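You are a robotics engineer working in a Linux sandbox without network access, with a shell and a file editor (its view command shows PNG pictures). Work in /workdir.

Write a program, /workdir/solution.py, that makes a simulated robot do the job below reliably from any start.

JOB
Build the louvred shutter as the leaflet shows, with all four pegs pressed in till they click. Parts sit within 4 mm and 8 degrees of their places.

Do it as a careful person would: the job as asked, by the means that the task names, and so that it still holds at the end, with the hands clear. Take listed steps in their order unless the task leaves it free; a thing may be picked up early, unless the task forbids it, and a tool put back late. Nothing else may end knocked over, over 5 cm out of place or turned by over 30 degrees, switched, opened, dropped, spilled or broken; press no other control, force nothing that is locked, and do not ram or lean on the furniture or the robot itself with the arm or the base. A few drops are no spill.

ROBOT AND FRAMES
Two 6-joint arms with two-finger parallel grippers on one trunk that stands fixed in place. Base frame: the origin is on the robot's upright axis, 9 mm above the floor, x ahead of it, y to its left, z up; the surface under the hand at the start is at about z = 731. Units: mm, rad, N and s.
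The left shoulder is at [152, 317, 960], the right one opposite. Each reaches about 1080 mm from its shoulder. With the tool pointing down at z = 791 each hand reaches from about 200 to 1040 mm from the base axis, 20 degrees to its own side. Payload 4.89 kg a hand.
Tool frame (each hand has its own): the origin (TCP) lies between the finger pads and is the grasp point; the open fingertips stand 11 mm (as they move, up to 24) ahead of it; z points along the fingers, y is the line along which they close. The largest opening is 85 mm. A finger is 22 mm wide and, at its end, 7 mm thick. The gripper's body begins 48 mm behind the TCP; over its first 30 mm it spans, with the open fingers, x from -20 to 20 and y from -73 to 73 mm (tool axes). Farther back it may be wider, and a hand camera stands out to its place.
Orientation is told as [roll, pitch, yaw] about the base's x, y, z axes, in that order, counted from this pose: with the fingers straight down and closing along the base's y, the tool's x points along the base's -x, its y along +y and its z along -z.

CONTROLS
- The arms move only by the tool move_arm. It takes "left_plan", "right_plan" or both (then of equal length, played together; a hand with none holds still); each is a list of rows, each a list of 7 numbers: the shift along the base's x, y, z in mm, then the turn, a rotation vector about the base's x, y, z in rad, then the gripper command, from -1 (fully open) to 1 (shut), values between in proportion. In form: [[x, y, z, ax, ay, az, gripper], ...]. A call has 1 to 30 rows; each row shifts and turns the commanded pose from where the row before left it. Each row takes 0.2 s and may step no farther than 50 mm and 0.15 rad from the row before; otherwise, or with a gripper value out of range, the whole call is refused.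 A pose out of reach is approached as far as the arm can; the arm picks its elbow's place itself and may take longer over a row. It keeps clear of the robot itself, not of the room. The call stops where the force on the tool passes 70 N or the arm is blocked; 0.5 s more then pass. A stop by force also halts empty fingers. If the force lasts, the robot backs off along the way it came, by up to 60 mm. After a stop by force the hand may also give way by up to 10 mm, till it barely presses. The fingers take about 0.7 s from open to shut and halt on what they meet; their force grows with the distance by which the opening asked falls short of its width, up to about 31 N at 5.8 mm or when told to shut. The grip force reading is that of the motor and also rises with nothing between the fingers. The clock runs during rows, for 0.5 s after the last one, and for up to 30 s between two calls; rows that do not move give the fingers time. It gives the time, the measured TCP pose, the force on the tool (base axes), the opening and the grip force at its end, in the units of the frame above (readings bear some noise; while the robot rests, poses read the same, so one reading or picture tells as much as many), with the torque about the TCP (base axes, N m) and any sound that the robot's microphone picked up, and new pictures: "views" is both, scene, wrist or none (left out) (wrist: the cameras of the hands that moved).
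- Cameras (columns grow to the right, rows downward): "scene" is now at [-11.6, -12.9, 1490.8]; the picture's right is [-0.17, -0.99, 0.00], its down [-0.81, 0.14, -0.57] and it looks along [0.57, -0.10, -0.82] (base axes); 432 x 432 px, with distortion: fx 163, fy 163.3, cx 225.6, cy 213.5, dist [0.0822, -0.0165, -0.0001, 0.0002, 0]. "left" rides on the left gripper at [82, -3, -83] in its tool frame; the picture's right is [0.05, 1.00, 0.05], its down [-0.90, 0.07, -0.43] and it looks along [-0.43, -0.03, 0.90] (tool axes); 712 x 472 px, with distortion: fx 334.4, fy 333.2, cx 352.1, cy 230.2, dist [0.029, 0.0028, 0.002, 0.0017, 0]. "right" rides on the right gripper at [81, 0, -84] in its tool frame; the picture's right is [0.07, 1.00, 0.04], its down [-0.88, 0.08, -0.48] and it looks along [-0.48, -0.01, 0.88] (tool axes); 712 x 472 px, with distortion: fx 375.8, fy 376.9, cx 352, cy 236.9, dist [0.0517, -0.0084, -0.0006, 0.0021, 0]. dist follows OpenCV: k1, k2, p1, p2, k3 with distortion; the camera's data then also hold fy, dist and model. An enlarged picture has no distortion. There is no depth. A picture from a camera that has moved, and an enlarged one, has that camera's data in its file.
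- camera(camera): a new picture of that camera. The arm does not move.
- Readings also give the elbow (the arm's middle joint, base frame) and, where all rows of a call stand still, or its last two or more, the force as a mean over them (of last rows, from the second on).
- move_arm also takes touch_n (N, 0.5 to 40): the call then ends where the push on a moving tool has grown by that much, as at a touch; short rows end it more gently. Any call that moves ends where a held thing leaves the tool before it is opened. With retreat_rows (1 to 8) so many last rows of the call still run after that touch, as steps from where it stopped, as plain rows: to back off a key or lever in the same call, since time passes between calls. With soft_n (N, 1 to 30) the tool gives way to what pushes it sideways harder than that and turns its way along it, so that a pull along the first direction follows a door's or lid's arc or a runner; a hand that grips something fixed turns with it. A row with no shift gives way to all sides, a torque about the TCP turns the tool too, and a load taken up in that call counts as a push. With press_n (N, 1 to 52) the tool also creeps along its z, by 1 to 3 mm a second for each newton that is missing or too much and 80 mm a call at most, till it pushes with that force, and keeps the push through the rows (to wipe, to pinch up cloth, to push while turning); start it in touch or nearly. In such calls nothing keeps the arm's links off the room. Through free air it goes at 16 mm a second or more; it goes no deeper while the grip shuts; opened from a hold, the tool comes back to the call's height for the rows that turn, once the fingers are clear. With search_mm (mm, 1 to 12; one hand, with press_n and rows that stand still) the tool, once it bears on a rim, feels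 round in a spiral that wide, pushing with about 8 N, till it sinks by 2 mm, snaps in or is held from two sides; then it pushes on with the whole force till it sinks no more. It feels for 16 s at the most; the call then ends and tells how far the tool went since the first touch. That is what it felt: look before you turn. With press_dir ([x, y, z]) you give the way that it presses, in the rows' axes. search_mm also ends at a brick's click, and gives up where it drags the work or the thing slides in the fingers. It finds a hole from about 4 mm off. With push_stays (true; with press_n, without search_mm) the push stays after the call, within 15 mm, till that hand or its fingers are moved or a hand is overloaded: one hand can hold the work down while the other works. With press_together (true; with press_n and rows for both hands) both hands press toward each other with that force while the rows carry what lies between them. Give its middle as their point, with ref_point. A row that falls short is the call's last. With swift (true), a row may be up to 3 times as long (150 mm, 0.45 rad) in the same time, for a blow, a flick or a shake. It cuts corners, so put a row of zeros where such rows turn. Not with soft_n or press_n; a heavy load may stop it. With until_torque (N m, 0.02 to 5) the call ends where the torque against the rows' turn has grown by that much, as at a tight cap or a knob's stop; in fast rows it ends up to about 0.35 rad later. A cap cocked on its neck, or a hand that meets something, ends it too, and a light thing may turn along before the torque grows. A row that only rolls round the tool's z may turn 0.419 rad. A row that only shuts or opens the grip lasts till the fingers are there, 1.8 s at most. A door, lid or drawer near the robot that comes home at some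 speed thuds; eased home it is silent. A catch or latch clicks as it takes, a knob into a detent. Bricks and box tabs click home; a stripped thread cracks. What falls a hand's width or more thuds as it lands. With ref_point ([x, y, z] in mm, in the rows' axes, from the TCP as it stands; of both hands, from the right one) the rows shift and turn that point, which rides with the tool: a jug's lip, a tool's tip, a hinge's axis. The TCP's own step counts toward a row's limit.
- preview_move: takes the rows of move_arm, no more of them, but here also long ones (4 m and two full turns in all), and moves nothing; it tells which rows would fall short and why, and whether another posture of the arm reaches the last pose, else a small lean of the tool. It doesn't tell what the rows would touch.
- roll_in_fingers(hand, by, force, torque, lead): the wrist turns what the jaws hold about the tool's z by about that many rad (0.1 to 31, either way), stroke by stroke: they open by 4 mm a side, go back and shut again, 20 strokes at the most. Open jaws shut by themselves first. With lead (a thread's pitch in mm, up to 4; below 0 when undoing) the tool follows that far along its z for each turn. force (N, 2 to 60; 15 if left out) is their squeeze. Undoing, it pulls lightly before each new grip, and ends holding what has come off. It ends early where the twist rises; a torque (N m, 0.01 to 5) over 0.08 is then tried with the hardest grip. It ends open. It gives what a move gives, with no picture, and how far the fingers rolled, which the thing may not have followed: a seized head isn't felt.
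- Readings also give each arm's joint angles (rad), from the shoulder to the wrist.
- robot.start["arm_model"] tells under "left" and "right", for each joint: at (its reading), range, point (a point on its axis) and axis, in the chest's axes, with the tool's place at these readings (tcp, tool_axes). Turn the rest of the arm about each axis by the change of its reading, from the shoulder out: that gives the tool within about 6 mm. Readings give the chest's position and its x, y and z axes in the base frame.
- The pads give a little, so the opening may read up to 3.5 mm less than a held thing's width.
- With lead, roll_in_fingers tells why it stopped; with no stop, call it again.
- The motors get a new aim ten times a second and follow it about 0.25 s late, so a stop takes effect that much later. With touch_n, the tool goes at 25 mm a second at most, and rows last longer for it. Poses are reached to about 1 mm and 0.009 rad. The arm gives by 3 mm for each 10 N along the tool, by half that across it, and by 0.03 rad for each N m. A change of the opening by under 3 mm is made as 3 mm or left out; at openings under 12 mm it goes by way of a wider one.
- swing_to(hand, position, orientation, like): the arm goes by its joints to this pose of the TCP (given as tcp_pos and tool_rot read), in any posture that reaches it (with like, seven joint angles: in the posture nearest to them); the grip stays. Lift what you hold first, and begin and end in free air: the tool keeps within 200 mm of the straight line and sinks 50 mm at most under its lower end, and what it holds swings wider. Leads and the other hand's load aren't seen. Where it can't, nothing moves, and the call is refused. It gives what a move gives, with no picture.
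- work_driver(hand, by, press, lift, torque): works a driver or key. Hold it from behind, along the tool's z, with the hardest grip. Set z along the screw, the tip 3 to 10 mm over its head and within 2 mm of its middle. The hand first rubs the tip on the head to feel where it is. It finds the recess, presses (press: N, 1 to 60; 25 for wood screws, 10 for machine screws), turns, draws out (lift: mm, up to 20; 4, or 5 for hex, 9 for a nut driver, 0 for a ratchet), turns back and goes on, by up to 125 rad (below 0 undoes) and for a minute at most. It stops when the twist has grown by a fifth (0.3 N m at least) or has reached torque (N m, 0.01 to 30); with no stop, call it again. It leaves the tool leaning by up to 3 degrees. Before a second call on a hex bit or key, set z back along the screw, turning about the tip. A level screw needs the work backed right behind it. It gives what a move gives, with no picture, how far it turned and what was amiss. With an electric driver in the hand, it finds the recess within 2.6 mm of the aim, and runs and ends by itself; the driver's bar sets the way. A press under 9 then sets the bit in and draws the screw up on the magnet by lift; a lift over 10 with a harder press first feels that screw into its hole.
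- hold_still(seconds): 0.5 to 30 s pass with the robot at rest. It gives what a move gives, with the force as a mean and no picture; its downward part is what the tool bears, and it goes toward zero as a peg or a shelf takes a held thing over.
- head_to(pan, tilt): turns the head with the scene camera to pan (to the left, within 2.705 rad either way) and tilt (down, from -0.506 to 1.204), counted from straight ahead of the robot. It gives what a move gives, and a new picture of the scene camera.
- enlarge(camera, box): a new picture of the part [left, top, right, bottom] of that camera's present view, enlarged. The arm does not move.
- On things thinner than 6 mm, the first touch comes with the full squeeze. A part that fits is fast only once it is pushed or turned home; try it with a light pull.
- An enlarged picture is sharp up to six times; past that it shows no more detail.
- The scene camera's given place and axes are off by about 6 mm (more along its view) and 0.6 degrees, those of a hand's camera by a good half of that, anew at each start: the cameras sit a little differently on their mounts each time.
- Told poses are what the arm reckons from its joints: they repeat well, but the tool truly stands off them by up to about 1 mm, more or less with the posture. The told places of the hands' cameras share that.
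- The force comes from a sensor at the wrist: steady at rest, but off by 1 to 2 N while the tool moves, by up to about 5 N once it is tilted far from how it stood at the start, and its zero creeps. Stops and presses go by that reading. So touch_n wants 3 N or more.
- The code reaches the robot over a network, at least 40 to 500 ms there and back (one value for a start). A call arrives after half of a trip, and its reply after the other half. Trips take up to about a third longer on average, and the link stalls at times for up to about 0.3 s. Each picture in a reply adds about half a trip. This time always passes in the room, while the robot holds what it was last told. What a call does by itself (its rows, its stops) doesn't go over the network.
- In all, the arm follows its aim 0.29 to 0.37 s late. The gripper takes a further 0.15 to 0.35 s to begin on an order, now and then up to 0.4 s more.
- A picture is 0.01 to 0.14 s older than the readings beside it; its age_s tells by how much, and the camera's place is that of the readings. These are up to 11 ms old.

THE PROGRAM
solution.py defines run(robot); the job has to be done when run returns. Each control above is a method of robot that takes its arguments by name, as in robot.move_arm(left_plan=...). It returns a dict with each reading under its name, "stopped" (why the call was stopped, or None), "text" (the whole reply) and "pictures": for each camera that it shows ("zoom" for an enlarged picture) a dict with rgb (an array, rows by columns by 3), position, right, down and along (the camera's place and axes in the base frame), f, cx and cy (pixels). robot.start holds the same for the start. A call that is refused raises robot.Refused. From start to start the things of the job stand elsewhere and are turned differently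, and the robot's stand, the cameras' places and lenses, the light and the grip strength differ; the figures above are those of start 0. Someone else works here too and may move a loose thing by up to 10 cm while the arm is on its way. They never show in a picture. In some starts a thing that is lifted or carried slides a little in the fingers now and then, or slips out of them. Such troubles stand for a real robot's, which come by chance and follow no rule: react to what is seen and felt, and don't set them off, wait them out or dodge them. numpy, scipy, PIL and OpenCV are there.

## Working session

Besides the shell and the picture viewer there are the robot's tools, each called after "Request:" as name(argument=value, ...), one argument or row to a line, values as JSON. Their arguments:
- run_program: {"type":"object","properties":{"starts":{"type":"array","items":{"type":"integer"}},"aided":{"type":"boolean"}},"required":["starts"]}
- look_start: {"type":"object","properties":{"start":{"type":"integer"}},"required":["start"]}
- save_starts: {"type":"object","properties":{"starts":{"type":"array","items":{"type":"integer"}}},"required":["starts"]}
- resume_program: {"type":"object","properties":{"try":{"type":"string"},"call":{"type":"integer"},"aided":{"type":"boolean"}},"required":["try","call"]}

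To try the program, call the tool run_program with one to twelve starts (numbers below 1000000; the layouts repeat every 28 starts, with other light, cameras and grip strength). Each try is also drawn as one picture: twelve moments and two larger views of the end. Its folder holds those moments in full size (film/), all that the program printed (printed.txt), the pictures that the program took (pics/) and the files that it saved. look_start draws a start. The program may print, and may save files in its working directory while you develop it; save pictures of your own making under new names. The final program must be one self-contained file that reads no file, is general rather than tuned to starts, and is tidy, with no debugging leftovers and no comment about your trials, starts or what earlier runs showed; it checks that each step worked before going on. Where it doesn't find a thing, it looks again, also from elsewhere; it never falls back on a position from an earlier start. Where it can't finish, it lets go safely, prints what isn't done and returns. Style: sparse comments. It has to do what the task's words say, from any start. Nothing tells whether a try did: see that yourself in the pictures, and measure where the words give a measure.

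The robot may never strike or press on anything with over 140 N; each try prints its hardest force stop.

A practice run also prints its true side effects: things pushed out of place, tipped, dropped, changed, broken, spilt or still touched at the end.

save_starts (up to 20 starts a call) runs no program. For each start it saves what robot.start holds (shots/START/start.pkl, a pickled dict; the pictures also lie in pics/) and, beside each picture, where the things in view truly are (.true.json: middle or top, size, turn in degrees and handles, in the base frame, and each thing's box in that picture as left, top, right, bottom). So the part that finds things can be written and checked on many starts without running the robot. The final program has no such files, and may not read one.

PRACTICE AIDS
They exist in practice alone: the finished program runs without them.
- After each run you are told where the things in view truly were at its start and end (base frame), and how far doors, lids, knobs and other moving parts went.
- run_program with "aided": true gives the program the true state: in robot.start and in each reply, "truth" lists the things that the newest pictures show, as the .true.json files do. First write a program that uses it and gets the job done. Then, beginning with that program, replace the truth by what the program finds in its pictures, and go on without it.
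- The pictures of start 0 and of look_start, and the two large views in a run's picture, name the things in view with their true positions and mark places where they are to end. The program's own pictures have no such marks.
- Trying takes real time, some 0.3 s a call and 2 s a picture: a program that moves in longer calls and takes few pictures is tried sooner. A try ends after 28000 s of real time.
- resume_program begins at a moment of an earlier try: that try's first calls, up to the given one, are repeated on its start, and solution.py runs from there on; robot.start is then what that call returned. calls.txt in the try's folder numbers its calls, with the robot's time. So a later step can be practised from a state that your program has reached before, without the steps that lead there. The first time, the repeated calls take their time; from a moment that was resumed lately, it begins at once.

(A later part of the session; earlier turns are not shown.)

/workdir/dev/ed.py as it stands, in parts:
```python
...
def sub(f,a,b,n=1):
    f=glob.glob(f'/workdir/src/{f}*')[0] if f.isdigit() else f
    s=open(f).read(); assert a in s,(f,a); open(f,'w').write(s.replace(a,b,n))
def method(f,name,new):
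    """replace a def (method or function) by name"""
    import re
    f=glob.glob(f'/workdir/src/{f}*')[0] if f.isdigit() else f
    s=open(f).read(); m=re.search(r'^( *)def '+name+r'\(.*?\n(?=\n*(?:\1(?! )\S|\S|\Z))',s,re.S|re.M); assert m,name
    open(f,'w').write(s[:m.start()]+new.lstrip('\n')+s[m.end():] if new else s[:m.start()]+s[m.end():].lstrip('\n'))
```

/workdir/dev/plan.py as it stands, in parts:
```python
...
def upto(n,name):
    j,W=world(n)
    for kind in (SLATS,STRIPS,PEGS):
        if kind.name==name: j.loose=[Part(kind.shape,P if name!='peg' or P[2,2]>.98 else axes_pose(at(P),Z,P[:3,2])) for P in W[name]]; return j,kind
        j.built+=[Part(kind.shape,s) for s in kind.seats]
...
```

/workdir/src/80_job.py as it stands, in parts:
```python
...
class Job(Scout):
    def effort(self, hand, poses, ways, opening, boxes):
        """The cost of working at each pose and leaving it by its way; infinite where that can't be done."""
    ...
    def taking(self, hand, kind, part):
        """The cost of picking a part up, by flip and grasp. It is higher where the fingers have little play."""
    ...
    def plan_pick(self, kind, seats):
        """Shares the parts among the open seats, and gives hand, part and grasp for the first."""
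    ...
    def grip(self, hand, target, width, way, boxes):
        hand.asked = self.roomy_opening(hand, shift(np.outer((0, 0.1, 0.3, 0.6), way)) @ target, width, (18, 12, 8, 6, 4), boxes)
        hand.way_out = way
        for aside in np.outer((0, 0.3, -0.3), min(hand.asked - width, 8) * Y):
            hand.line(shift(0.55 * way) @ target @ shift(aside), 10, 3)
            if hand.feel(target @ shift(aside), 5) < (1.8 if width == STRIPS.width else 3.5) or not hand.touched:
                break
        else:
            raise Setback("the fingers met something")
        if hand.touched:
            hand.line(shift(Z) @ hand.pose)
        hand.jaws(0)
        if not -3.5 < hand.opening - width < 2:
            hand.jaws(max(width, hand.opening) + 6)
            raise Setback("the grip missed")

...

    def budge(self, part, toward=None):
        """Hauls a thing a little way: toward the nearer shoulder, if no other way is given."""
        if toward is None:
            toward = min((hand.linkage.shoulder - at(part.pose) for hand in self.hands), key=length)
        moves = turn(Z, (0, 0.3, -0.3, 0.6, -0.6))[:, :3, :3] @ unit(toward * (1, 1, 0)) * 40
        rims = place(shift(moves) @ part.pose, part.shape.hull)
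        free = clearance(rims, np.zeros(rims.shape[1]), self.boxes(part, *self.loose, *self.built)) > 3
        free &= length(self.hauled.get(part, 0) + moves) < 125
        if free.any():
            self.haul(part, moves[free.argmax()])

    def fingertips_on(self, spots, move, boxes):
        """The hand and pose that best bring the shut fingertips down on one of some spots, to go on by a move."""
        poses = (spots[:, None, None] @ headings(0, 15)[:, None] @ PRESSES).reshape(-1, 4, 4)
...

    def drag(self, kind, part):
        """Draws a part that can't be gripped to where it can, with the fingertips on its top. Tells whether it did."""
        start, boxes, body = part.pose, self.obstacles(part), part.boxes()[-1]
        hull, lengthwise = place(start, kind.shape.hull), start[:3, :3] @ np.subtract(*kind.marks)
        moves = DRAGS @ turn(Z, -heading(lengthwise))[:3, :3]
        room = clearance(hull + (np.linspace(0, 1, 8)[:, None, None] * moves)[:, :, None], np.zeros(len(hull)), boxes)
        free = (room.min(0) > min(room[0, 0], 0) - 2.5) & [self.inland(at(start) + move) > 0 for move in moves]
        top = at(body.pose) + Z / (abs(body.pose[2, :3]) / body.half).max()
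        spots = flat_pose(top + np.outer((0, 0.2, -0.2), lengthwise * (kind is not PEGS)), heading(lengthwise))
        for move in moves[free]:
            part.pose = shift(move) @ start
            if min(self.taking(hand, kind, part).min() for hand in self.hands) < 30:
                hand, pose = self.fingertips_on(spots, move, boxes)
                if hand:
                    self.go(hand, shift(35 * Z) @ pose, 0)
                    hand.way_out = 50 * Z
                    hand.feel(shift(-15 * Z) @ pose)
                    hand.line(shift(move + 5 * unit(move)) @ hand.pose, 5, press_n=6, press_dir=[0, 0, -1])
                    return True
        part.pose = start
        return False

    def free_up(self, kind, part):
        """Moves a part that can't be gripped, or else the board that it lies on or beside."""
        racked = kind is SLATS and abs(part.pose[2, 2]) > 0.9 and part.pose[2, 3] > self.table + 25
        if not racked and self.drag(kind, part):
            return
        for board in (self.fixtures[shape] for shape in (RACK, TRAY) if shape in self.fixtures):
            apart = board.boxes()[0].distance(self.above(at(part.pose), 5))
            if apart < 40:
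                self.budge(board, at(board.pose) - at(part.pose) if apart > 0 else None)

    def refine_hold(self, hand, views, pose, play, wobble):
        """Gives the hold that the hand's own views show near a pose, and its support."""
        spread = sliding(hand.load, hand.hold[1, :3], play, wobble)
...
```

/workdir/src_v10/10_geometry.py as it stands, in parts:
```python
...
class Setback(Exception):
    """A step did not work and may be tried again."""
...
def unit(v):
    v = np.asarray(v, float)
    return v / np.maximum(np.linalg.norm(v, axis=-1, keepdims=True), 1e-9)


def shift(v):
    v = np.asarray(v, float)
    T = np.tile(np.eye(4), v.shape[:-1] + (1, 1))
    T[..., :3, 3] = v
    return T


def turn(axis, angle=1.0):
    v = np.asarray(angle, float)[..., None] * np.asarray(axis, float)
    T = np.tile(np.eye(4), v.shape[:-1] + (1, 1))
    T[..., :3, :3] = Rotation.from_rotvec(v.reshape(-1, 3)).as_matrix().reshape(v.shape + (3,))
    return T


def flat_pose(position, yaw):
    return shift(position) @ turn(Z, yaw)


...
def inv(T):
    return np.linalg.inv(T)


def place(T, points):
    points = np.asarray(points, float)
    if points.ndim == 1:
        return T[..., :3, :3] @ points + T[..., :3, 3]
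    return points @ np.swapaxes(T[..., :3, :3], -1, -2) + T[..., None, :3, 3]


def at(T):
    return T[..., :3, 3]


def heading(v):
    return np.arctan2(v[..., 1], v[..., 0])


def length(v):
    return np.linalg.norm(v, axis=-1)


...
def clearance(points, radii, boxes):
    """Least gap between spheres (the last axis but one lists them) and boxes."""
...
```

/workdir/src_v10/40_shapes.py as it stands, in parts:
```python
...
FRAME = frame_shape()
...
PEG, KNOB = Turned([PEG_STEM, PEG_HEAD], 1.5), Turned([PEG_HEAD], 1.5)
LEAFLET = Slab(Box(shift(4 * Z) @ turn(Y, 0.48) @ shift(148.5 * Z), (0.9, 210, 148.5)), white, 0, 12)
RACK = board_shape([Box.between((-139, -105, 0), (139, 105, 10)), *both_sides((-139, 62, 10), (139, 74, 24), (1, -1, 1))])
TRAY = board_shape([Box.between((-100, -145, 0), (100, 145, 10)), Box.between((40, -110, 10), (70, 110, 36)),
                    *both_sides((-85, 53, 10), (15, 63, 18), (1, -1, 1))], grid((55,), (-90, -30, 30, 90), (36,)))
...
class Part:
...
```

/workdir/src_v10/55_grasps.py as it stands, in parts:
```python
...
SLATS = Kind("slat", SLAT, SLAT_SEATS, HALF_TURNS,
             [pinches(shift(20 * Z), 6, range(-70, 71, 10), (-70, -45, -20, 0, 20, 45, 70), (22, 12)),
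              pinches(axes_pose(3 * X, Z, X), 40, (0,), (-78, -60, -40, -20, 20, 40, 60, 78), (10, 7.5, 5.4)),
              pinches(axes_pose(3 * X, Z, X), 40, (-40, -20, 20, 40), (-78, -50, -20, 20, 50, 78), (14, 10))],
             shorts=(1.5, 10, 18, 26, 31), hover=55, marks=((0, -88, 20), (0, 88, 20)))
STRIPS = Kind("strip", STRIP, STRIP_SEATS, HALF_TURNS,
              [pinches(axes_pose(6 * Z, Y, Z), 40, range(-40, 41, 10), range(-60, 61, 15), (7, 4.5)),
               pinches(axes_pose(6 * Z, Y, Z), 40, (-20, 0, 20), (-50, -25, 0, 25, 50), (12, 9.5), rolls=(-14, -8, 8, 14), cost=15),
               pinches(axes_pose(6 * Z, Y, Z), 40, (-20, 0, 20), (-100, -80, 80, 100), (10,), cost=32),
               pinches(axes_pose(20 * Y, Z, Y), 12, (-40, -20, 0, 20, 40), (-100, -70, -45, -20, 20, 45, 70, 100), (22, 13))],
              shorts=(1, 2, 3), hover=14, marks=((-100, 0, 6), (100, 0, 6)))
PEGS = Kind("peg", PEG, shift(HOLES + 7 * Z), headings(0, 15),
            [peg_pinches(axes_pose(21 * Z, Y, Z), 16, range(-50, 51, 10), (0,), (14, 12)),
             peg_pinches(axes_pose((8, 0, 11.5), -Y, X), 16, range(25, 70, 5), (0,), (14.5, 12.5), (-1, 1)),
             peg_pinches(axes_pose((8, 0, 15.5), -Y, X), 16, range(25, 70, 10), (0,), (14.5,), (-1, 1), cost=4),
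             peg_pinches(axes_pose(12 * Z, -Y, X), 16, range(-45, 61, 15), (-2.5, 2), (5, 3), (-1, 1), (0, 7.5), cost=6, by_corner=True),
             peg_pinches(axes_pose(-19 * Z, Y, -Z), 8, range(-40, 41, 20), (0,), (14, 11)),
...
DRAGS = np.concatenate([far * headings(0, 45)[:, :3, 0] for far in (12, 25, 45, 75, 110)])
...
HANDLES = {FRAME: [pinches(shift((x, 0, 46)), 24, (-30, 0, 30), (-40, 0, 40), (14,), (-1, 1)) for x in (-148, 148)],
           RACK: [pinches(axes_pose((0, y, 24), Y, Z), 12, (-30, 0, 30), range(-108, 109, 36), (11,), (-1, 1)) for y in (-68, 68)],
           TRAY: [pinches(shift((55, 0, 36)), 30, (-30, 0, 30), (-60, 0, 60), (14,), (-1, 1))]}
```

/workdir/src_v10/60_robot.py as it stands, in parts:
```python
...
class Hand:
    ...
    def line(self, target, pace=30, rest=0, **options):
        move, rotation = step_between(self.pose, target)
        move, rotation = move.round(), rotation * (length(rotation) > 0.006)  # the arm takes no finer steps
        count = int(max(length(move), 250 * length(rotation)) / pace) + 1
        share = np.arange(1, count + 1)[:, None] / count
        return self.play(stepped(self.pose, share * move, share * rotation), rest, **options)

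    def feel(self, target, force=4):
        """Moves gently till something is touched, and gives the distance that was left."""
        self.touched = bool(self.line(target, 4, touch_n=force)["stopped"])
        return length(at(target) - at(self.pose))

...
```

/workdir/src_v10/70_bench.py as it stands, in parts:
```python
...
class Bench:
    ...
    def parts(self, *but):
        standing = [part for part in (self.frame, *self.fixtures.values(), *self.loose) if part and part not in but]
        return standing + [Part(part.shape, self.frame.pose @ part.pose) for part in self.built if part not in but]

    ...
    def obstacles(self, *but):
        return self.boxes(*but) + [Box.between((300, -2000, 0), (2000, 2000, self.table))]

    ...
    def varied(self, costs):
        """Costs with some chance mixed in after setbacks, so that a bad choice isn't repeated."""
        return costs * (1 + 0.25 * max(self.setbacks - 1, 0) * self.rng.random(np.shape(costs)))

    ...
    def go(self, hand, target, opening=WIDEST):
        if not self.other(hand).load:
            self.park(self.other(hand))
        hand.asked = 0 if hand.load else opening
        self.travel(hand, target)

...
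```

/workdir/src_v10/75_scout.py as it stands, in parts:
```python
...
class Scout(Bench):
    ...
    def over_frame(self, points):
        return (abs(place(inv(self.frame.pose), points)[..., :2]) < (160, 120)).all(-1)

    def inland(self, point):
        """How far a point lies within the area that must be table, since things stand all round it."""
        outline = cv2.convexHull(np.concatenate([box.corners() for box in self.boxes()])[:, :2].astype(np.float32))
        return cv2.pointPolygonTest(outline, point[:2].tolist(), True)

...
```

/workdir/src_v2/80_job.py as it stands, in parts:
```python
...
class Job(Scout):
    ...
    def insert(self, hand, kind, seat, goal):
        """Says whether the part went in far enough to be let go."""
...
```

```bash
cd /workdir && cat src/40_shapes.py; cat dev/xlook.py dev/xdrag.py dev/plan.py; cat build.sh
```

```text
# ------------------------------------------------------------------ shapes

def ramp(v, low, high):
    return np.clip((v - low) / (high - low), 0, 1)


def white(rgb):
    top = rgb.max(-1) + 1
    return ramp(rgb.min(-1) / top, 0.52, 0.74) * 1.25 * np.log(np.maximum(top / 50, 1))


def teal(rgb):
    cool = rgb[..., 1:].min(-1)
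    return ramp((cool - rgb[..., 0]) / (rgb.max(-1) + 12), 0.13, 0.3)


def reddish(rgb):
    r, g, b = np.moveaxis(rgb, -1, 0) + 10
    return 4 * np.log(np.maximum(r / g / 1.25, 1)) * ramp((g - b + 6) / (abs(r - b) + 6), -0.02, 0.06)


def rim(corners, spacing, up=Z):
    """Edge samples (point, tangent, outward) round a face whose corners run anticlockwise."""
    rows = []
    for a, b in zip(np.array(corners, float), np.roll(corners, -1, 0)):
        count = max(round(length(b - a) / spacing), 4 if length(b - a) > 1.9 else 1)
        rows += [(a + (b - a) * (k + 0.5) / count, unit(b - a), np.cross(unit(b - a), up)) for k in range(count)]
    return np.array(rows)


def hole_rim(centre, side=1):
    return rim(centre + 4.3 * turn(Z, -side * np.arange(16) * np.pi / 8)[:, :3, 0], 2, side * Z)


def face_rim(box, up, spacing):
    a = np.roll(abs(up), 1)
    b = np.cross(up, a)
    corners = np.array([up + a + b, up - a + b, up - a - b, up + a - b]) * box.half
    return rim(place(box.pose, corners), spacing, box.pose[:3, :3] @ up)


class Solid:
    """Boxes that are known in pictures by the rims of some of their faces."""

    ends = ()

    def __init__(self, boxes, colour, rims):
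        self.boxes, self.colour, self.edges = boxes, colour, np.concatenate(rims)
        self.hull = self.edges[::4, 0]

    def outline(self, eye):
        p, along, out = np.swapaxes(self.edges, 0, 1)
        return self.edges[((unit(eye - p) * np.cross(out, along)).sum(-1) > 0.25) & ~hidden(p, eye, self.boxes)]


class Slab(Solid):
    """A box with rounded edges that is known by its silhouette."""

    def __init__(self, box, colour, rounding, spacing):
        core, self.rounding = Box(box.pose, box.half - rounding), rounding
        super().__init__([box], colour, [face_rim(core, s * up, spacing) for up in (X, Y, Z) for s in (-1, 1)])

    def outline(self, eye):
        p, along, out = np.swapaxes(self.edges, 0, 1)
        away = unit(np.cross(along, eye - p))
        last_seen = (((eye - p) * np.cross(out, along)).sum(-1) > 0) & (((eye - p) * out).sum(-1) <= 0)
        return np.stack([p + self.rounding * away, along, away], 1)[last_seen]


class Turned:
    """A round shape about z, made of convex pieces given as (height, radius) lists."""

    ends = ()

    def __init__(self, pieces, spacing):
        spokes = turn(Z, np.arange(40) * np.pi / 20)[:, :3, 0]
        self.clouds = [np.concatenate([z * Z + r * spokes for z, r in piece]) for piece in pieces]
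        self.boxes = [Box.between(c.min(0), c.max(0)) for c in self.clouds]
        self.hull = np.concatenate(self.clouds)[::10]
        self.colour, self.spacing = reddish, spacing

    def outline(self, eye):
        axes = axes_pose(eye, (0.3, 0.5, 0.8), -eye)[:3, :3]

        def flat(points):
            q = (points - eye) @ axes
            return (q[:, :2] / q[:, 2:] * length(eye)).astype(np.float32)

        rings = [c[cv2.convexHull(flat(c), returnPoints=False)[:, 0]] for c in self.clouds]
        rows = []
        for ring in rings:
            closed = np.concatenate([ring, ring[:1]])
            run = np.r_[0, np.cumsum(length(np.diff(flat(closed), axis=0)))]
            marks = np.arange(0, run[-1], self.spacing)
            k = np.searchsorted(run, marks, "right") - 1
            along = closed[k + 1] - closed[k]
            p = closed[k] + along * ((marks - run[k]) / (run[k + 1] - run[k]))[:, None]
            out = unit(np.cross(unit(along), eye - p))
            out *= np.sign((out * (p - ring.mean(0))).sum(-1, keepdims=True))
            clear = np.ones(len(p), bool)
            for other in map(flat, rings):
                side, to = np.roll(other, -1, 0) - other, flat(p + 0.5 * out)[:, None] - other
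                left = side[:, 0] * to[..., 1] > side[:, 1] * to[..., 0]
                clear &= left.any(1) & ~left.all(1)
            rows.append(np.stack([p, np.cross(out, unit(eye - p)), out], 1)[clear])
        return np.concatenate(rows)


def both_sides(low, high, mirror):
    return [Box.between(low, high), Box.between(np.multiply(low, mirror), np.multiply(high, mirror))]


def frame_shape():
    boxes = (both_sides((136, -120, 0), (160, 120, 46), (-1, 1, 1))
             + both_sides((-136, 76, 0), (136, 116.5, RAIL_TOP), (1, -1, 1))
             + both_sides((-136, 116.5, 0), (136, 120, 46), (1, -1, 1)))
    teeth = [(seat[0, 3] + x, y, RAIL_TOP) for seat in SLAT_SEATS for x, y in ((6.7, 76), (6.7, 89), (19.3, 89), (19.3, 76))]
    side = np.array([(-136, 76, RAIL_TOP), *teeth, (136, 76, RAIL_TOP)])
    window = rim([*side, *side[::-1] * (1, -1, 1)], 6)
    window[abs(window[:, 0, 0]) > 135.9, 0, 2] = 46
    outer = face_rim(Box.between((-160, -120, 0), (160, 120, 46)), Z, 6)
    return Solid(boxes, white, [window, outer, *map(hole_rim, HOLES)])


def strip_shapes():
    """A strip that lies flat, one on edge, and one on the frame, where it is white on white but for its holes."""
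    box = Box(np.eye(4), (135, 20, 6))
    holes = [hole_rim(np.array((x, 0, 6 * s)), s) for x in (-100, 100) for s in (-1, 1)]
    faces = [face_rim(box, up, 5) for up in (Z, -Z, Y, -Y)]
    return (Solid([box], white, rims) for rims in (faces[:2] + holes, faces + holes, holes[1::2]))


def board_shape(boxes, holes=()):
    return Solid(boxes, None, [*(face_rim(box, Z, 6) for box in boxes), *map(hole_rim, holes)])


SLOT_LEAN = np.radians(35)
RAIL_TOP = 42
HOLES = grid((-100, 100), (-96, 96), (RAIL_TOP,))
SLAT_SEATS = [shift((30 * k - 105, 0, 23.3)) @ turn(Y, SLOT_LEAN) for k in range(8)]
STRIP_SEATS = [shift((0, y, 48)) for y in (-96, 96)]

FRAME = frame_shape()
STRIP, STRIP_ON_EDGE, LAID_STRIP = strip_shapes()
SLAT = Slab(Box(np.eye(4), (3, 88, 20)), teal, 1.6, 4)
STRIP.ends, STRIP_ON_EDGE.ends, SLAT.ends = (X, -X), (X, -X), (Y, -Y)
PEG_STEM, PEG_HEAD = ((-19, 2), (-15, 3.85), (5, 3.85)), ((5, 8), (16.5, 8), (19, 6))
PEG, KNOB = Turned([PEG_STEM, PEG_HEAD], 1.5), Turned([PEG_HEAD], 1.5)
LEAFLET = Slab(Box(shift(4 * Z) @ turn(Y, 0.48) @ shift(148.5 * Z), (0.9, 210, 148.5)), white, 0, 12)
RACK = board_shape([Box.between((-139, -105, 0), (139, 105, 10)), *both_sides((-139, 62, 10), (139, 74, 24), (1, -1, 1))])
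TRAY = board_shape([Box.between((-100, -145, 0), (100, 145, 10)), Box.between((40, -110, 10), (70, 110, 36)),
                    *both_sides((-85, 53, 10), (15, 63, 18), (1, -1, 1))], grid((55,), (-90, -30, 30, 90), (36,)))
SURFACES = np.array((0, 10, 18, 24, 50))


class Part:
    def __init__(self, shape, pose):
        self.shape, self.pose = shape, pose

    def boxes(self):
        return [box.moved(self.pose) for box in self.shape.boxes]


def head(peg):
    return place(peg, 11 * Z)


def dressed(built):
    """The frame's shape with the parts that are in it."""
    strips = [np.concatenate([place(part.pose, LAID_STRIP.edges[:, :1]), LAID_STRIP.edges[:, 1:] @ part.pose[:3, :3].T], 1)
              for part in built if part.shape is STRIP]
    return Solid(FRAME.boxes + [box for part in built for box in part.boxes()], white, [FRAME.edges, *strips])


def run(robot):
    _S['Refused']=robot.Refused
    j=Job(_Spy(robot)); _S['job']=j
    j.survey()
    j.built=[Part(k.shape,s) for k in KINDS for s in k.seats][:13]
    up=SLATS.seats[0][:3,2]
    for x in (90,30,-30,-90):
        c=j.peer(place(j.frame.pose,(x,0,10)),260,-j.frame.pose[:3,:3]@up); v=c.zoom(place(j.frame.pose,(x,0,10)),100)
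        print([place(inv(j.frame.pose),np.array(t['centre'])) for t in _S['truth'] if t['name'].endswith('peg')])


# practice only: tries the fingertip drag once on a resting strip
_plan0=Job.plan_pick
def _plan(self,kind,seats):
    if kind is STRIPS and not _S.get('dragged') and self.of_kind(STRIP):
        _S['dragged']=1; p=self.of_kind(STRIP)[0]; LOG('DRAGTEST from',at(p.pose))
        self.drag(kind,p); raise Setback('practice drag')
    return _plan0(self,kind,seats)
Job.plan_pick=_plan
"""planner-only dry run on the true layout: plan.py KINDS N..."""
import sys; sys.path.insert(0,'/workdir/dev')
from data import *
import time
Ws=pickle.load(open('dev/worlds.pkl','rb'))
class R:
    Refused=KeyError
def world(n):
    r=R(); r.start=pickle.load(open(f'shots/{n}/start.pkl','rb')); j=Job(r); W=Ws[n]
    j.frame=Part(FRAME,W['F']); j.table=W['F'][2,3]
    j.fixtures={sh:Part(sh,W[k]) for sh,k in((LEAFLET,'leaf'),(TRAY,'tray'),(RACK,'rack'))}
    return j,W
def upto(n,name):
    j,W=world(n)
    for kind in (SLATS,STRIPS,PEGS):
        if kind.name==name: j.loose=[Part(kind.shape,P if name!='peg' or P[2,2]>.98 else axes_pose(at(P),Z,P[:3,2])) for P in W[name]]; return j,kind
        j.built+=[Part(kind.shape,s) for s in kind.seats]
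def one(a):
    n,names=a; out=[]; t=time.time()
    for name in names:
        j,kind=upto(n,name); o=[]
        try:
            for k in range(len(kind.seats)):
                seats=kind.seats[k:]; hand,part,g=j.plan_pick(kind,seats); w=kind.widths[g]; T=part.pose@kind.grasps[g]
                s=f"{hand.name[0]}{np.degrees(np.arccos(-T[2,2])):.0f}"+(f"g{hand.gap(T[None],w+6,j.obstacles(part))[0]:.1f}" if name!='slat' else ''); j.loose.remove(part)
                for passes in range(4):
                    hand.load,hand.hold,hand.width=kind.shape,inv(kind.grasps[g]),kind.widths[g]
                    if hand.width==kind.width:
                        (c,),(goal,)=j.homing(hand,kind,seats[0],kind.grasps[g][None])
                        if np.isfinite(c): break
                    if passes==3: raise Setback('out of reach')
                    if hand.width==38: s+='L'; g=0; continue
                    _,f,g=j.plan_handover(hand,kind,seats[0]); hand.load=None; hand=j.other(hand); s+='H'
                hand.load=None; T=j.frame.pose@seats[0]@goal@kind.grasps[g]
                o.append(s+f">{np.degrees(np.arccos(-T[2,2])):.0f}"); j.built.append(Part(kind.shape,seats[0]))
        except Setback as e: o.append('FAIL '+str(e))
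        out.append(' '.join(o))
    print(n,' | '.join(out),f'{time.time()-t:.0f}s',flush=True)
if __name__=='__main__':
    from multiprocessing import Pool
    Pool(2).map(one,[(int(a),sys.argv[1].split(',')) for a in sys.argv[2:] or sorted(Ws)],1)
#!/bin/bash
cd /workdir; cat src/*.py "$@" > solution.py; python -m py_compile solution.py
```

```bash
cd /workdir && cat dev/ed.py; cat dev/data.py | head -40; cat dev/t15.py; grep -n "def clearance" -A14 src/*.py; grep -n "class Box" -A40 src/10_geometry.py; cat dev/debug.py
```

```text
import glob
def sub(f,a,b,n=1):
    f=glob.glob(f'/workdir/src/{f}*')[0] if f.isdigit() else f
    s=open(f).read(); assert a in s,(f,a); open(f,'w').write(s.replace(a,b,n))
def method(f,name,new):
    """replace a def (method or function) by name"""
    import re
    f=glob.glob(f'/workdir/src/{f}*')[0] if f.isdigit() else f
    s=open(f).read(); m=re.search(r'^( *)def '+name+r'\(.*?\n(?=\n*(?:\1(?! )\S|\S|\Z))',s,re.S|re.M); assert m,name
    open(f,'w').write(s[:m.start()]+new.lstrip('\n')+s[m.end():] if new else s[:m.start()]+s[m.end():].lstrip('\n'))
import sys,os,glob,json,pickle
os.chdir('/workdir'); sys.path.insert(0,'/workdir')
from sheet import sheet
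for f in sorted(glob.glob('src/*.py')): exec(compile(open(f).read(),f,'exec'))
np.set_printoptions(precision=2,suppress=True,linewidth=200)
STARTS=[s for s in range(112,140) if s not in(124,138)]
def pic(f):
    d=json.load(open(f[:-4]+'.json')); d['rgb']=cv2.imread(f)[:,:,::-1]
    return d
def load(s):
    r=[x for x in glob.glob(f'runs/0*_start{s}') if int(x[5:8])<=10][0]
    meta,truth=pickle.load(open(r+'/meta.pkl','rb'))
    fs=sorted(glob.glob(r+'/pics/*.png'))[3:]
    fs=fs[:len(meta)]
    vs=[]
    for f,m in zip(fs,meta):
        v=View(pic(f)); v.label=m['label'].split()[0]; v.T=m['T']; v.file=f
        v.cam=m['cam'] if m['cam']!='zoom' else (m['label'].split()+['scene'])[1]
        if v.cam!='scene': v.blinds=[b.moved(m['T'][v.cam]) for b in hand_boxes(85)]
        vs.append(v)
    return vs,truth
def bgr(v): return np.clip(v.image[:,:,::-1],0,255).astype(np.uint8).copy()
def draw(im,v,shape,pose,col=(0,0,255),others=()):
    e=shape.outline(place(inv(pose),at(v.pose))); P=place(pose,e[:,0]); P=P[v.sees(P,others)]
    for p in v.project(P): cv2.circle(im,tuple((p*16).round().astype(int).tolist()),12,col,-1,cv2.LINE_AA,4)
    return im
def tpose(t,z=None): return flat_pose([*t['centre'][:2],t['centre'][2] if z is None else z],np.radians(t['yaw']))
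def dyaw(A,B,m=360): return (np.degrees(heading(A[:3,0])-heading(B[:3,0]))+m/2)%m-m/2
def loadc(s):
    vs,tr=load(s); c=pickle.load(open('dev/cal.pkl','rb'))[s]
    for v in vs: v.pose=nudged(v.told,c[v.cam])
    return vs,tr,c['Fleft']
def yaws(z,step,span=360,about=0): return flat_pose((0,0,z),about+np.radians(np.arange(-span/2,span/2,step)))
def drawm(im,v,shape,P,others=(),reach=1.2,k=1,o=(0,0)):
    m=Match(v,shape,P,reach,others); ok=m.trust*np.exp(-(m.misses(P)/2)**2)
    for p,g in zip(v.project(place(P,m.points)),ok): cv2.circle(im,tuple((((p-o+.5)*k-.5)*16).round().astype(int).tolist()),14,(0,255,0) if g>.5 else (0,0,255),-1,cv2.LINE_AA,4)
    return im
"""monte carlo: which grasp sets free a randomly lying peg"""
import sys; sys.path.insert(0,'/workdir/dev')
from plan import *
def yawed(p,a): return shift(p)@turn(X,np.radians(a))@axes_pose(0*X,-Y,X)
SETS=dict(now=[(PEGS.grasps,PEGS.costs,PEGS.widths)],
 headneg=[pinches(axes_pose(12*Z,-Y,X),16,(-45,-30,-15,0,15),(0,),(5,3),(-1,1),rolls=(0,7.5))],
 yaw=[pinches(yawed(11*Z,a),16,(-30,0,30),(0,),(5,3),(-1,1),rolls=(0,7.5)) for a in(-20,20)],
 ends=[pinches(axes_pose(0*X,Z,X),38,(0,),(-6,0,6),(3,),rolls=(-12,12))],
 tip=[pinches(axes_pose(-20*Z,-Y,X),8,(-45,-30,-15,0,15),(0,),(5,3),(-1,1))],
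 top=[pinches(axes_pose(21*Z,-Y,X),16,(-15,0,15,30),(0,),(5,3),(-1,1))])
KS={k:Kind('peg',PEG,PEGS.seats,PEGS.flips,v,PEGS.shorts,31,PEGS.marks) for k,v in SETS.items()}
def one(n):
    rng=np.random.default_rng(n); j,_=upto(n,'peg'); own=[p for p in j.loose if p.pose[2,2]<.5]; j.loose=[]; out=[]
    T=j.fixtures[TRAY].pose
    for k in range(22):
        if k<len(own): part=own[k]
        else:
            while 1:
                c=at(own[rng.integers(len(own))].pose if k%2 else T@shift(55*X))+rng.uniform(-110,110,3); c[2]=j.table+8
                q=place(inv(T),c); r=place(inv(j.fixtures[RACK].pose),c)
                if (abs(q[:2])<(90,135)).all() or (abs(r[:2])<(129,95)).all(): c[2]+=10
                part=Part(PEG,flat_pose(c,rng.uniform(0,7))@turn(Y,np.pi/2)); h=place(part.pose,PEG.hull)
                if not j.over_frame(c) and clearance(h[None],np.zeros(len(h)),j.boxes())[0]>-.5: break
        res={s:int(sum(np.isfinite(j.taking(h,K,part)).sum() for h in j.hands)) for s,K in KS.items()}
        if res['now']<3 or k<2 and res['now']<30:
            h=place(part.pose,PEG.hull); near=min(((clearance((h+Z)[None],np.zeros(len(h)),[b for b in p.boxes() if b.corners()[:,2].max()>h[:,2].min()+2])[0],nm) for nm,p in dict(frame=j.frame,rack=j.fixtures[RACK],tray=j.fixtures[TRAY],leaf=j.fixtures[LEAFLET]).items()))
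            print(n,'own' if k<2 else '   ',at(part.pose).round(),f'dist {min(length((at(part.pose)-h.linkage.shoulder)[:2]) for h in j.hands):.0f} {near[1]} {near[0]:.0f}',list(res.values()),flush=True)
if __name__=='__main__':
    from multiprocessing import Pool
    print(list(KS),[len(K.grasps) for K in KS.values()],len(Ws)*22)
    Pool(2).map(one,sorted(Ws),1)
src/10_geometry.py:147:def clearance(points, radii, boxes):
src/10_geometry.py-148-    """Least gap between spheres (the last axis but one lists them) and boxes."""
src/10_geometry.py-149-    gap = np.full(points.shape[:-2], 60.0)
src/10_geometry.py-150-    low, high = (points - radii[:, None]).min(-2), (points + radii[:, None]).max(-2)
src/10_geometry.py-151-    for box in boxes:
src/10_geometry.py-152-        corners = box.corners()
src/10_geometry.py-153-        near = np.maximum(low - corners.max(0), corners.min(0) - high).max(-1) < gap.clip(0)
src/10_geometry.py-154-        gap[near] = np.minimum(gap[near], (box.distance(points[near]) - radii).min(-1))
src/10_geometry.py-155-    return gap
src/10_geometry.py-156-
src/10_geometry.py-157-
106:class Box:
107-    def __init__(self, pose, half):
108-        self.pose, self.half = pose, np.asarray(half, float)
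109-
110-    @classmethod
111-    def between(cls, a, b):
112-        a, b = np.array(a, float), np.array(b, float)
113-        return cls(shift((a + b) / 2), abs(b - a) / 2)
114-
115-    def moved(self, T):
116-        return Box(T @ self.pose, self.half)
117-
118-    def local(self, points):
119-        return (points - at(self.pose)) @ self.pose[:3, :3]
120-
121-    def corners(self):
122-        return place(self.pose, grid((-1, 1), (-1, 1), (-1, 1)) * self.half)
123-
124-    def distance(self, points):
125-        d = abs(self.local(points)) - self.half
126-        return length(np.maximum(d, 0)) + np.minimum(d.max(-1), 0)
127-
128-    def hides(self, points, eye, grow):
129-        a = self.local(points)
130-        d = self.local(eye) - a
131-        d[abs(d) < 1e-9] = 1e-9
132-        t0, t1 = (-self.half - grow - a) / d, (self.half + grow - a) / d
133-        return np.maximum(np.minimum(t0, t1).max(-1), 0) < np.minimum(np.maximum(t0, t1).min(-1), 1)
134-
135-
136-def hidden(points, eye, boxes, grow=-0.2):
137-    rays, out = unit(points - eye), np.zeros(points.shape[:-1], bool)
138-    for box in boxes:
139-        to = at(box.pose) - eye
140-        beyond = to @ to - (length(box.half) + 3) ** 2
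141-        near = rays @ to > (np.sqrt(beyond) if beyond > 0 else -np.inf)
142-        if near.any():
143-            out[near] |= box.hides(points[near], eye, grow)
144-    return out
145-
146-


import time as _time, pickle as _pickle, traceback as _tb, sys as _sys
np.set_printoptions(precision=1,suppress=True,linewidth=220)
_f=open('log.txt','w'); _t0=_time.time(); _S=dict(n=0,clock=0,job=None,pic=0,truth=None,depth=0)
def LOG(*a): print(f"[{_S['n']} {_S['clock']:.0f}s r{_time.time()-_t0:.0f}]",*a,file=_f,flush=True)
_NAMES={id(v):k for k,v in list(globals().items()) if isinstance(v,(Solid,Turned))}
def _pose(T): return f"{at(T)} r{np.degrees(Rotation.from_matrix(T[:3,:3]).as_rotvec())}"
class _Spy:
    def __init__(s,r): s._r=r; s.start=r.start; s.Refused=r.Refused
    def __getattr__(s,name):
        f=getattr(s._r,name)
        def call(**k):
            rep=f(**k); _S['n']+=1; _S['clock']=rep.get('clock',_S['clock'])
            if 'truth' in rep and rep.get('pictures'): _S['truth']=rep['truth']
            odd=[l for l in rep['text'].split('\n') if not l.startswith(('clock','left','right','chest','head','stopped'))] if name=='move_arm' else []
            if rep.get('stopped') or odd:
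                h='left' if 'left_plan' in k else 'right'
                LOG('  !',h,(rep.get('stopped') or '').replace('the force on the tool changed by as much as was asked; the commanded pose now lies on the row\'s line, as far along as the tool got','touch')[:200],odd or '','F',rep.get(h+'_contact_force'),'op',rep.get(h+'_opening'))
            return rep
        return call
_fit=fit
_WHO=set(Job.__dict__)|set(Scout.__dict__)
def fit(views,shape,pose,spread,reach=6,others=()):
    P,sup=_fit(views,shape,pose,spread,reach,others); who=_sys._getframe(1).f_code.co_name
    if who in _WHO and not who.startswith(('spot_','refine_')): _note(who,views,shape,pose,P,sup,others); _S['sup']=sup; _S['P0']=pose
    return P,sup
_best=best_fit
def best_fit(views,shape,poses,spread,reach,others=(),*a):
    poses=list(poses); P,sup=_best(views,shape,poses,spread,reach,others,*a); who=_sys._getframe(1).f_code.co_name
    if P is not None and who in _WHO and who!='spot_slats': _note(who,views,shape,poses[0],P,sup,others)
    return P,sup
_range=range_peg
def range_peg(views,pose,others):
    P,sup=_range(views,pose,others); _note('confirm_peg',views,PEG,pose,P,sup,others); return P,sup
def _pack(v): return dict(v.__dict__,image=cv2.imencode('.jpg',v.image.astype(np.uint8),[1,97,cv2.IMWRITE_JPEG_SAMPLING_FACTOR,0x111111])[1].tobytes(),blinds=[(b.pose,b.half) for b in v.blinds])
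def _note(who,views,shape,pose,P,sup,others):
    nm=_NAMES.get(id(shape),'WORK'); tr=''
    c=[t for t in _S['truth'] or [] if t['name'].endswith(nm.lower())]
    if c: tr='true '+str(min((place(inv(P),np.array(t['centre'])) for t in c),key=length))
    if who in('calibrate','spot_frame','find_leaflet','find_board') and sup>.5: return
    LOG('  fit',who,nm,f'{sup:.2f}','d',_pose(inv(pose)@P),tr); j=_S['job']
    _pickle.dump(dict(who=who,shape=nm,views=[_pack(v) for v in views],pose=pose,P=P,sup=sup,others=[(b.pose,b.half) for b in others],truth=_S['truth'],table=j.table,
        parts=[(_NAMES[id(p.shape)],p.pose) for p in j.parts()],built=[(_NAMES[id(p.shape)],p.pose) for p in j.built],hands=[(h.pose,h.opening,h.hold if h.load else None) for h in j.hands]),open(f"f{_S['n']:03d}_{who}.pkl",'wb'))
def _wrap(cls,name,after):
    f=getattr(cls,name,None)
    if not f: return
    def g(self,*a,**k):
        try: r=f(self,*a,**k)
        except (Setback,_S['Refused']) as e:
            if not getattr(e,'told',0): LOG('SETBACK' if not isinstance(e,OutOfSight) else 'unseen',name,e); e.told=1
            raise
        t=after(self,r,*a,**k)
        if t is not None: LOG(name,t)
        return r
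    setattr(cls,name,g)
def _feel(h,r,T,*a,**k):
    j=_S['job']; return f"left {at(T)-at(h.pose)} F{h.force}"+(f" load {at(inv(j.frame.pose)@h.pose@h.hold)}" if h.load else '')
def _tilt(T): return f'tilt {np.degrees(np.arccos(-T[2,2])):.0f} cam {T[:3,0]}'
_wrap(Hand,'feel',_feel)
_wrap(Hand,'play',lambda h,r,*a,**k:f"PRESS {at(h.pose)} F{h.force} op {h.opening} "+str({q:r[q] for q in r if not q.startswith(('left','right','chest','head','text','truth','pictures','clock'))}) if 'press_n' in k else None)
_wrap(Hand,'jaws',lambda h,r,o:f'{h.name} {o:.0f} -> {h.opening} at {at(h.pose)} {_tilt(h.pose)}')
_wrap(Bench,'__init__',lambda j,r,*a:_S.update(job=j))
_wrap(Job,'survey',lambda j,r:f"{_pose(j.frame.pose)} loose {[_NAMES[id(p.shape)][:2] for p in j.loose]} {[_NAMES[id(k)] for k in j.fixtures]}")
_wrap(Job,'find',lambda j,r,sh:f"{_NAMES[id(sh)]} missing {j.missing(sh)} "+' '.join(str(at(p.pose).round().astype(int)) for p in j.of_kind(sh)))
_wrap(Job,'plan_pick',lambda j,r,kind,seats:f"{r[0].name} {at(r[1].pose)} grasp {r[2]} {at(kind.grasps[r[2]])} w{kind.widths[r[2]]} {_tilt(r[1].pose@kind.grasps[r[2]])}")
_wrap(Job,'plan_handover',lambda j,r,*a:f"{_pose(r[0])} {r[1:]}")
_wrap(Job,'fill',lambda j,r:f"DONE {len(j.built)}")
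_wrap(Job,'haul',lambda j,r,p,m:f"{_NAMES[id(p.shape)]} {m} -> {j.hauled[p]}")
def _stray(j,r,views,shape,near):
    P=r if r is not None else shift(j.above(near,0)); _note('stray',views,shape,shift(j.above(near,0)),P,_fit(views,shape,P,np.full(6,1e-3),1.2,j.boxes())[1],j.boxes()); return 'none' if r is None else _pose(r)
_wrap(Job,'stray',_stray)
for _n in('travel','grip','peer','pick','bring','regroup','withdraw'): _wrap(Job,_n,lambda *a,**k:None)
_run=run
def run(robot):
    _S['Refused']=robot.Refused
    try: _run(_Spy(robot))
    except Exception: LOG(_tb.format_exc()); print('EXC',_tb.format_exc()[-150:])
    LOG('end')
def _refine(j,r,hand,views,pose,play,wobble):
    if play>1: _note('check_hold',views,hand.load,pose,hand.pose@r[0],r[1],j.boxes())
_wrap(Job,'refine_hold',_refine)
def _board(j,r,views,shape,near,*a):
    if not r: return f'{_NAMES[id(shape)]} NOT FOUND'
_wrap(Job,'find_board',_board)
_wrap(Job,'push_on',lambda j,r,*a:'')
_wrap(Job,'drag',lambda j,r,k,p:f"{r} to {at(p.pose)}")
```

```bash
cd /workdir && export OMP_NUM_THREADS=1 OPENBLAS_NUM_THREADS=1 && python - <<'E'
import sys; sys.path.insert(0,'dev')
from ed import *
sub('80',"        if not -3.5 < hand.opening - width < 2:\n","        if not -3.5 < hand.opening - width < 2 + width / 30:  # a rolled grasp spans the part's diagonal\n")
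method('80','budge','''
    def budge(self, part, toward=None):
        """Hauls a thing a little way: toward the nearer shoulder, if no other way is given. Tells whether it did."""
        if toward is None:
            toward = min((hand.linkage.shoulder - at(part.pose) for hand in self.hands), key=length)
        moves = turn(Z, (0, 0.3, -0.3, 0.6, -0.6, 0.9, -0.9))[:, :3, :3] @ unit(toward * (1, 1, 0)) * 40
        rims = place(shift(moves) @ part.pose, part.shape.hull)
        free = clearance(rims, np.zeros(rims.shape[1]), self.boxes(part, *self.loose, *self.built)) > 3
        free &= length(self.hauled.get(part, 0) + moves) < 125
        if free.any():
            self.haul(part, moves[free.argmax()])
        return free.any()
''')
method('80','drag','''
    def drag(self, kind, part):
        """Draws a part that can't be gripped to where it can, with the fingertips on its top. Tells whether it did."""
        start, boxes, body = part.pose, self.obstacles(part), part.boxes()[-1]
        hull, lengthwise = place(start, kind.shape.hull), start[:3, :3] @ np.subtract(*kind.marks)
        moves = DRAGS @ turn(Z, -heading(lengthwise))[:3, :3]
        room = clearance(hull + (np.linspace(0, 1, 8)[:, None, None] * moves)[:, :, None], np.zeros(len(hull)), boxes)
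        free = (room.min(0) > min(room[0, 0], 0) - 2.5) & [self.inland(at(start) + move) > 0 for move in moves]
        top = at(body.pose) + Z / (abs(body.pose[2, :3]) / body.half).max()
        spots = flat_pose(top + np.outer((0, 0.2, -0.2), lengthwise * (kind is not PEGS)), heading(lengthwise))
        for most, move in itertools.product((14, 30), moves[free]):
            part.pose = shift(move) @ start
            if min(self.taking(hand, kind, part).min() for hand in self.hands) < most:
                hand, pose = self.fingertips_on(spots, move, boxes)
                if hand:
                    self.go(hand, shift(35 * Z) @ pose, 0)
                    hand.way_out = 50 * Z
                    hand.feel(shift(-15 * Z) @ pose)
                    hand.line(shift(move + 5 * unit(move)) @ hand.pose, 5, press_n=6, press_dir=[0, 0, -1])
                    return True
        part.pose = start
        return False
''')
method('80','free_up','''
    def free_up(self, kind, part):
        """Moves a part that can't be gripped, or else the frame or board that it lies on or beside."""
        racked = kind is SLATS and abs(part.pose[2, 2]) > 0.9 and part.pose[2, 3] > self.table + 25
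        if not racked and self.drag(kind, part):
            return
        things = [thing for thing in self.parts() if thing.shape in HANDLES]
        apart = np.array([(abs(place(inv(thing.pose), at(part.pose))) - thing.shape.hull.max(0))[:2].max() for thing in things])
        for k in np.argsort(self.varied(apart + 40)):
            if apart[k] < 120 and self.budge(things[k], at(things[k].pose) - at(part.pose) if apart[k] > 0 else None):
                return
''')
E
cat > dev/t50.py <<'E'
"""monte carlo of free_up: geometric only. t50.py KIND [N..]"""
import sys; sys.path.insert(0,'/workdir/dev')
from plan import *
def rig(j,log):
    def haul(part,move):
        grasps, costs, (width, *_) = map(np.concatenate, zip(*HANDLES[part.shape]))
        poses = part.pose @ grasps
        boxes = [box for box in j.obstacles() if 2 * box.half[:2].min() != width]
        costs = costs + [sum(j.effort(hand, shift(k * move) @ poses, 60 * Z, width + 12, boxes * (1 - k)) for k in (0, 1)) for hand in j.hands]
        nm={FRAME:'F',RACK:'R',TRAY:'T'}[part.shape]
        if np.isinf(costs.min()): log.append('no'+nm); raise Setback('no rail')
        for p in j.loose:
            if (abs(place(inv(part.pose),at(p.pose)))-part.shape.hull.max(0))[:2].max()<0: p.pose=shift(move)@p.pose
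        part.pose=shift(move)@part.pose; j.hauled[part]=j.hauled.get(part,0)+move; log.append(nm)
    j.haul=haul; j.go=lambda *a,**k:None
    for h in j.hands:
        h.feel=lambda *a,**k:0
        h.line=lambda T,*a,h=h,**k:log.append(f'd{length(at(T)-at(h.pose))-5:.0f}')
def recover(j,kind,part):
    log=[]; rig(j,log); j.loose=[part]; t=time.time()
    for j.setbacks in range(1,9):
        try:
            hand,p,g=j.plan_pick(kind,kind.seats[-1:]); log.append(f'OK c{kind.costs[g]:.0f}'); break
        except Setback as e: pass
    else: log.append('FAIL')
    return log,time.time()-t
def scatter(j,kind,rng):
    F=at(j.frame.pose); B=at(j.fixtures[RACK if kind is SLATS else TRAY].pose)
    while 1:
        c=B+(F-B)*rng.uniform(-.1,1.3)+rng.uniform(-170,170,3)
        st,h={SLATS:(turn(Y,np.pi/2),3),STRIPS:(np.eye(4),6)}.get(kind) or ((turn(Y,np.pi/2),8) if rng.random()<.6 else (turn(X,np.pi),19))
        c[2]=j.table+h; part=Part(kind.shape,flat_pose(c,rng.uniform(0,7))@st); H=place(part.pose,kind.shape.hull)
        if not j.over_frame(c) and j.inland(c)>-20 and clearance(H[None],np.zeros(len(H)),j.boxes())[0]>0 and place(inv(j.fixtures[LEAFLET].pose),c)[0]<0: return part
def one(a):
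    name,n=a; rng=np.random.default_rng(n); out=[]
    for k in range(6):
        j,kind=upto(n,name); j.loose=[]; j.built+=[Part(kind.shape,s) for s in kind.seats[:-1]]
        part=scatter(j,kind,rng); c=at(part.pose).round(); up=part.pose[2,2]; loc=place(inv(j.frame.pose),c).round()
        log,t=recover(j,kind,part)
        if len(log)>1 or log[0]=='FAIL': print(n,k,c,loc,f'{up:.0f}',' '.join(log),f'{t:.0f}s',flush=True)
        out.append(log[-1]!='FAIL')
    return out
if __name__=='__main__':
    if sys.argv[1]=='cases':
        j,kind=upto(21,'peg'); j.built+=[Part(PEG,s) for s in kind.seats[:3]]
        print(recover(j,kind,Part(PEG,shift(place(j.frame.pose,(55,141,19)))@turn(X,np.pi))),j.hauled.values())
        sys.exit()
    from multiprocessing import Pool
    r=Pool(2).map(one,[(sys.argv[1],int(a)) for a in sys.argv[2:] or sorted(Ws)],1); print(np.sum(r),np.size(r))
E
nproc; time python dev/t50.py cases
```

```text
1
(['F', 'OK c0'], 7.787256240844727) dict_values([array([-38.93,   9.21,   0.  ])])
real	0m8.462s
user	0m8.082s
sys	0m0.273s
```

```bash
cd /workdir && export OMP_NUM_THREADS=1 OPENBLAS_NUM_THREADS=1 && time timeout 560 python dev/t50.py strip 0 1 2 3 4 5 6 7 13 17 21
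```

```text
1 0 [1049.  283.  737.] [-25. 170.   6.] 1 d110 OK c1 1s
0 0 [ 894. -142.  749.] [-12. 151.   6.] 1 d12 OK c2 2s
1 1 [1039.  354.  737.] [-97. 174.   6.] 1 F d75 OK c0 2s
0 1 [ 881. -194.  749.] [ 42. 151.   6.] 1 d12 OK c2 1s
1 2 [1036.  401.  737.] [-143.  180.    6.] 1 d45 OK c0 1s
1 3 [1047.   56.  737.] [197. 125.   6.] 1 T d25 OK c3 2s
2 0 [1038.  271.  755.] [-363.  139.    6.] 1 d110 OK c2 1s
1 5 [985.  48. 737.] [193.  62.   6.] 1 F OK c0 2s
2 1 [891. 145. 755.] [-216.   13.    6.] 1 d45 OK c3 1s
2 4 [1005.  -56.  755.] [-35. 157.   6.] 1 F d45 OK c2 2s
2 5 [1011.  233.  755.] [-321.  118.    6.] 1 T T d25 OK c3 3s
4 0 [ 630. -237.  743.] [ -30. -152.    6.] 1 d25 OK c3 3s
5 1 [632. -99. 751.] [  17. -165.    6.] 1 d12 OK c1 2s
4 2 [ 596. -293.  743.] [  34. -166.    6.] 1 d12 OK c0 3s
5 2 [651. -88. 751.] [   7. -145.    6.] 1 d25 OK c2 3s
4 3 [ 614. -280.  743.] [  16. -153.    6.] 1 d25 OK c1 3s
5 5 [943. -53. 751.] [ -8. 149.   6.] 1 F d12 OK c1 3s
7 1 [918. 146. 749.] [-121. -160.    6.] 1 d12 OK c2 1s
6 4 [ 835. -204.  747.] [189. -32.   6.] 1 d45 OK c2 2s
6 5 [ 992. -111.  747.] [149. 146.   6.] 1 F d45 OK c3 2s
21 0 [721. -57. 741.] [  27. -154.    6.] 1 d12 OK c2 1s
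21 1 [724. -72. 741.] [  42. -153.    6.] 1 d12 OK c3 1s
21 3 [1035.  -32.  741.] [ 46. 160.   6.] 1 F F d45 OK c2 2s
21 5 [1061. -116.  741.] [133. 174.   6.] 1 F T F d110 OK c3 3s
66 66
real	0m42.071s
user	1m13.314s
sys	0m1.102s
```

```bash
cd /workdir && export OMP_NUM_THREADS=1 OPENBLAS_NUM_THREADS=1 && time timeout 560 python dev/t50.py peg; time timeout 200 python dev/t50.py slat | tail -25
```

```text
1 3 [965.  70. 739.] [168.  47.   8.] 0 F OK c0 13s
2 3 [1049.  155.  757.] [-250.  168.    8.] 0 d75 OK c8 5s
4 1 [ 718. -480.  756.] [171.  10.  19.] -1 d12 OK c0 4s
3 4 [897.  33. 746.] [143. 138.   8.] 0 d12 OK c0 7s
6 1 [1014. -222.  749.] [262. 133.   8.] 0 d12 OK c0 4s
5 5 [ 948. -157.  753.] [ 96. 147.   8.] 0 d12 OK c8 5s
9 4 [ 998. -149.  761.] [ 57. 128.  19.] -1 F OK c0 9s
10 3 [ 917. -236.  748.] [197.  85.   8.] 0 d12 OK c12 5s
13 0 [ 849. -121.  757.] [ -35. -142.    8.] 0 T OK c1 11s
13 4 [991.  91. 757.] [171.   9.   8.] 0 d110 OK c1 7s
17 4 [958. 243. 765.] [ -34. -133.   19.] -1 F OK c0 18s
23 1 [956. -31. 753.] [-79. 148.   8.] 0 d25 OK c12 7s
22 0 [ 908. -213.  766.] [112. 132.  19.] -1 F OK c0 18s
27 0 [983. -43. 754.] [122. 132.  19.] -1 F OK c0 9s
25 2 [987. -16. 760.] [-57. 142.  19.] -1 F OK c0 12s
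25 3 [1007. -187.  749.] [115. 156.   8.] 0 d12 OK c0 4s
156 156
15 4 [1018.   33.  745.] [ 83. 213.   3.] 0 F R FAIL 7s
19 3 [1009.   91.  749.] [-160.  150.    3.] 0 F R d45 OK c4 2s
15 5 [950.  65. 745.] [ 48. 147.   3.] 0 F F d25 OK c4 2s
19 4 [ 893. -276.  749.] [216.  66.   3.] 0 d12 OK c1 1s
20 0 [947. 219. 749.] [181.  32.   3.] 0 d110 OK c4 1s
20 5 [948. 267. 749.] [195.  78.   3.] 0 d75 OK c3 1s
19 5 [987. -80. 749.] [ 13. 143.   3.] 0 F F d45 OK c4 2s
22 0 [653.   9. 750.] [ -82. -144.    3.] 0 d25 OK c4 1s
23 0 [975. -91. 748.] [-20. 169.   3.] 0 F d110 OK c3 1s
22 1 [955. -67. 750.] [-38. 164.   3.] 0 F d12 OK c4 1s
22 3 [ 955. -209.  750.] [103. 179.   3.] 0 F OK c4 1s
23 1 [986.  61. 748.] [-172.  175.    3.] 0 R F R d45 OK c4 3s
22 4 [992. 238. 750.] [-346.  169.    3.] 0 R d45 OK c2 1s
23 3 [ 839. -307.  748.] [201.  41.   3.] 0 d25 OK c4 1s
22 5 [947. -59. 750.] [-45. 155.   3.] 0 F d12 OK c3 2s
23 4 [955. -58. 748.] [-52. 148.   3.] 0 F d110 OK c4 2s
24 3 [944. 163. 733.] [-95. 160.   3.] 0 d25 OK c4 1s
23 5 [653. -98. 748.] [  -2. -152.    3.] 0 d25 OK c2 1s
24 4 [966.  98. 733.] [-27. 169.   3.] 0 F OK c4 1s
25 2 [986. 122. 744.] [-195.  146.    3.] 0 F OK c4 1s
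27 2 [ 990. -222.  738.] [301. 117.   3.] 0 R d45 OK c2 1s
27 3 [986. 272. 738.] [-190.  173.    3.] 0 F d25 OK c2 1s
25 5 [1014. -234.  744.] [162. 161.   3.] 0 T F T d110 OK c3 3s
27 4 [ 983. -234.  738.] [312. 109.   3.] 0 d75 OK c3 1s
145 156
real	3m49.230s
user	7m23.596s
sys	0m5.762s

real	1m27.297s
user	2m48.183s
sys	0m1.139s
```

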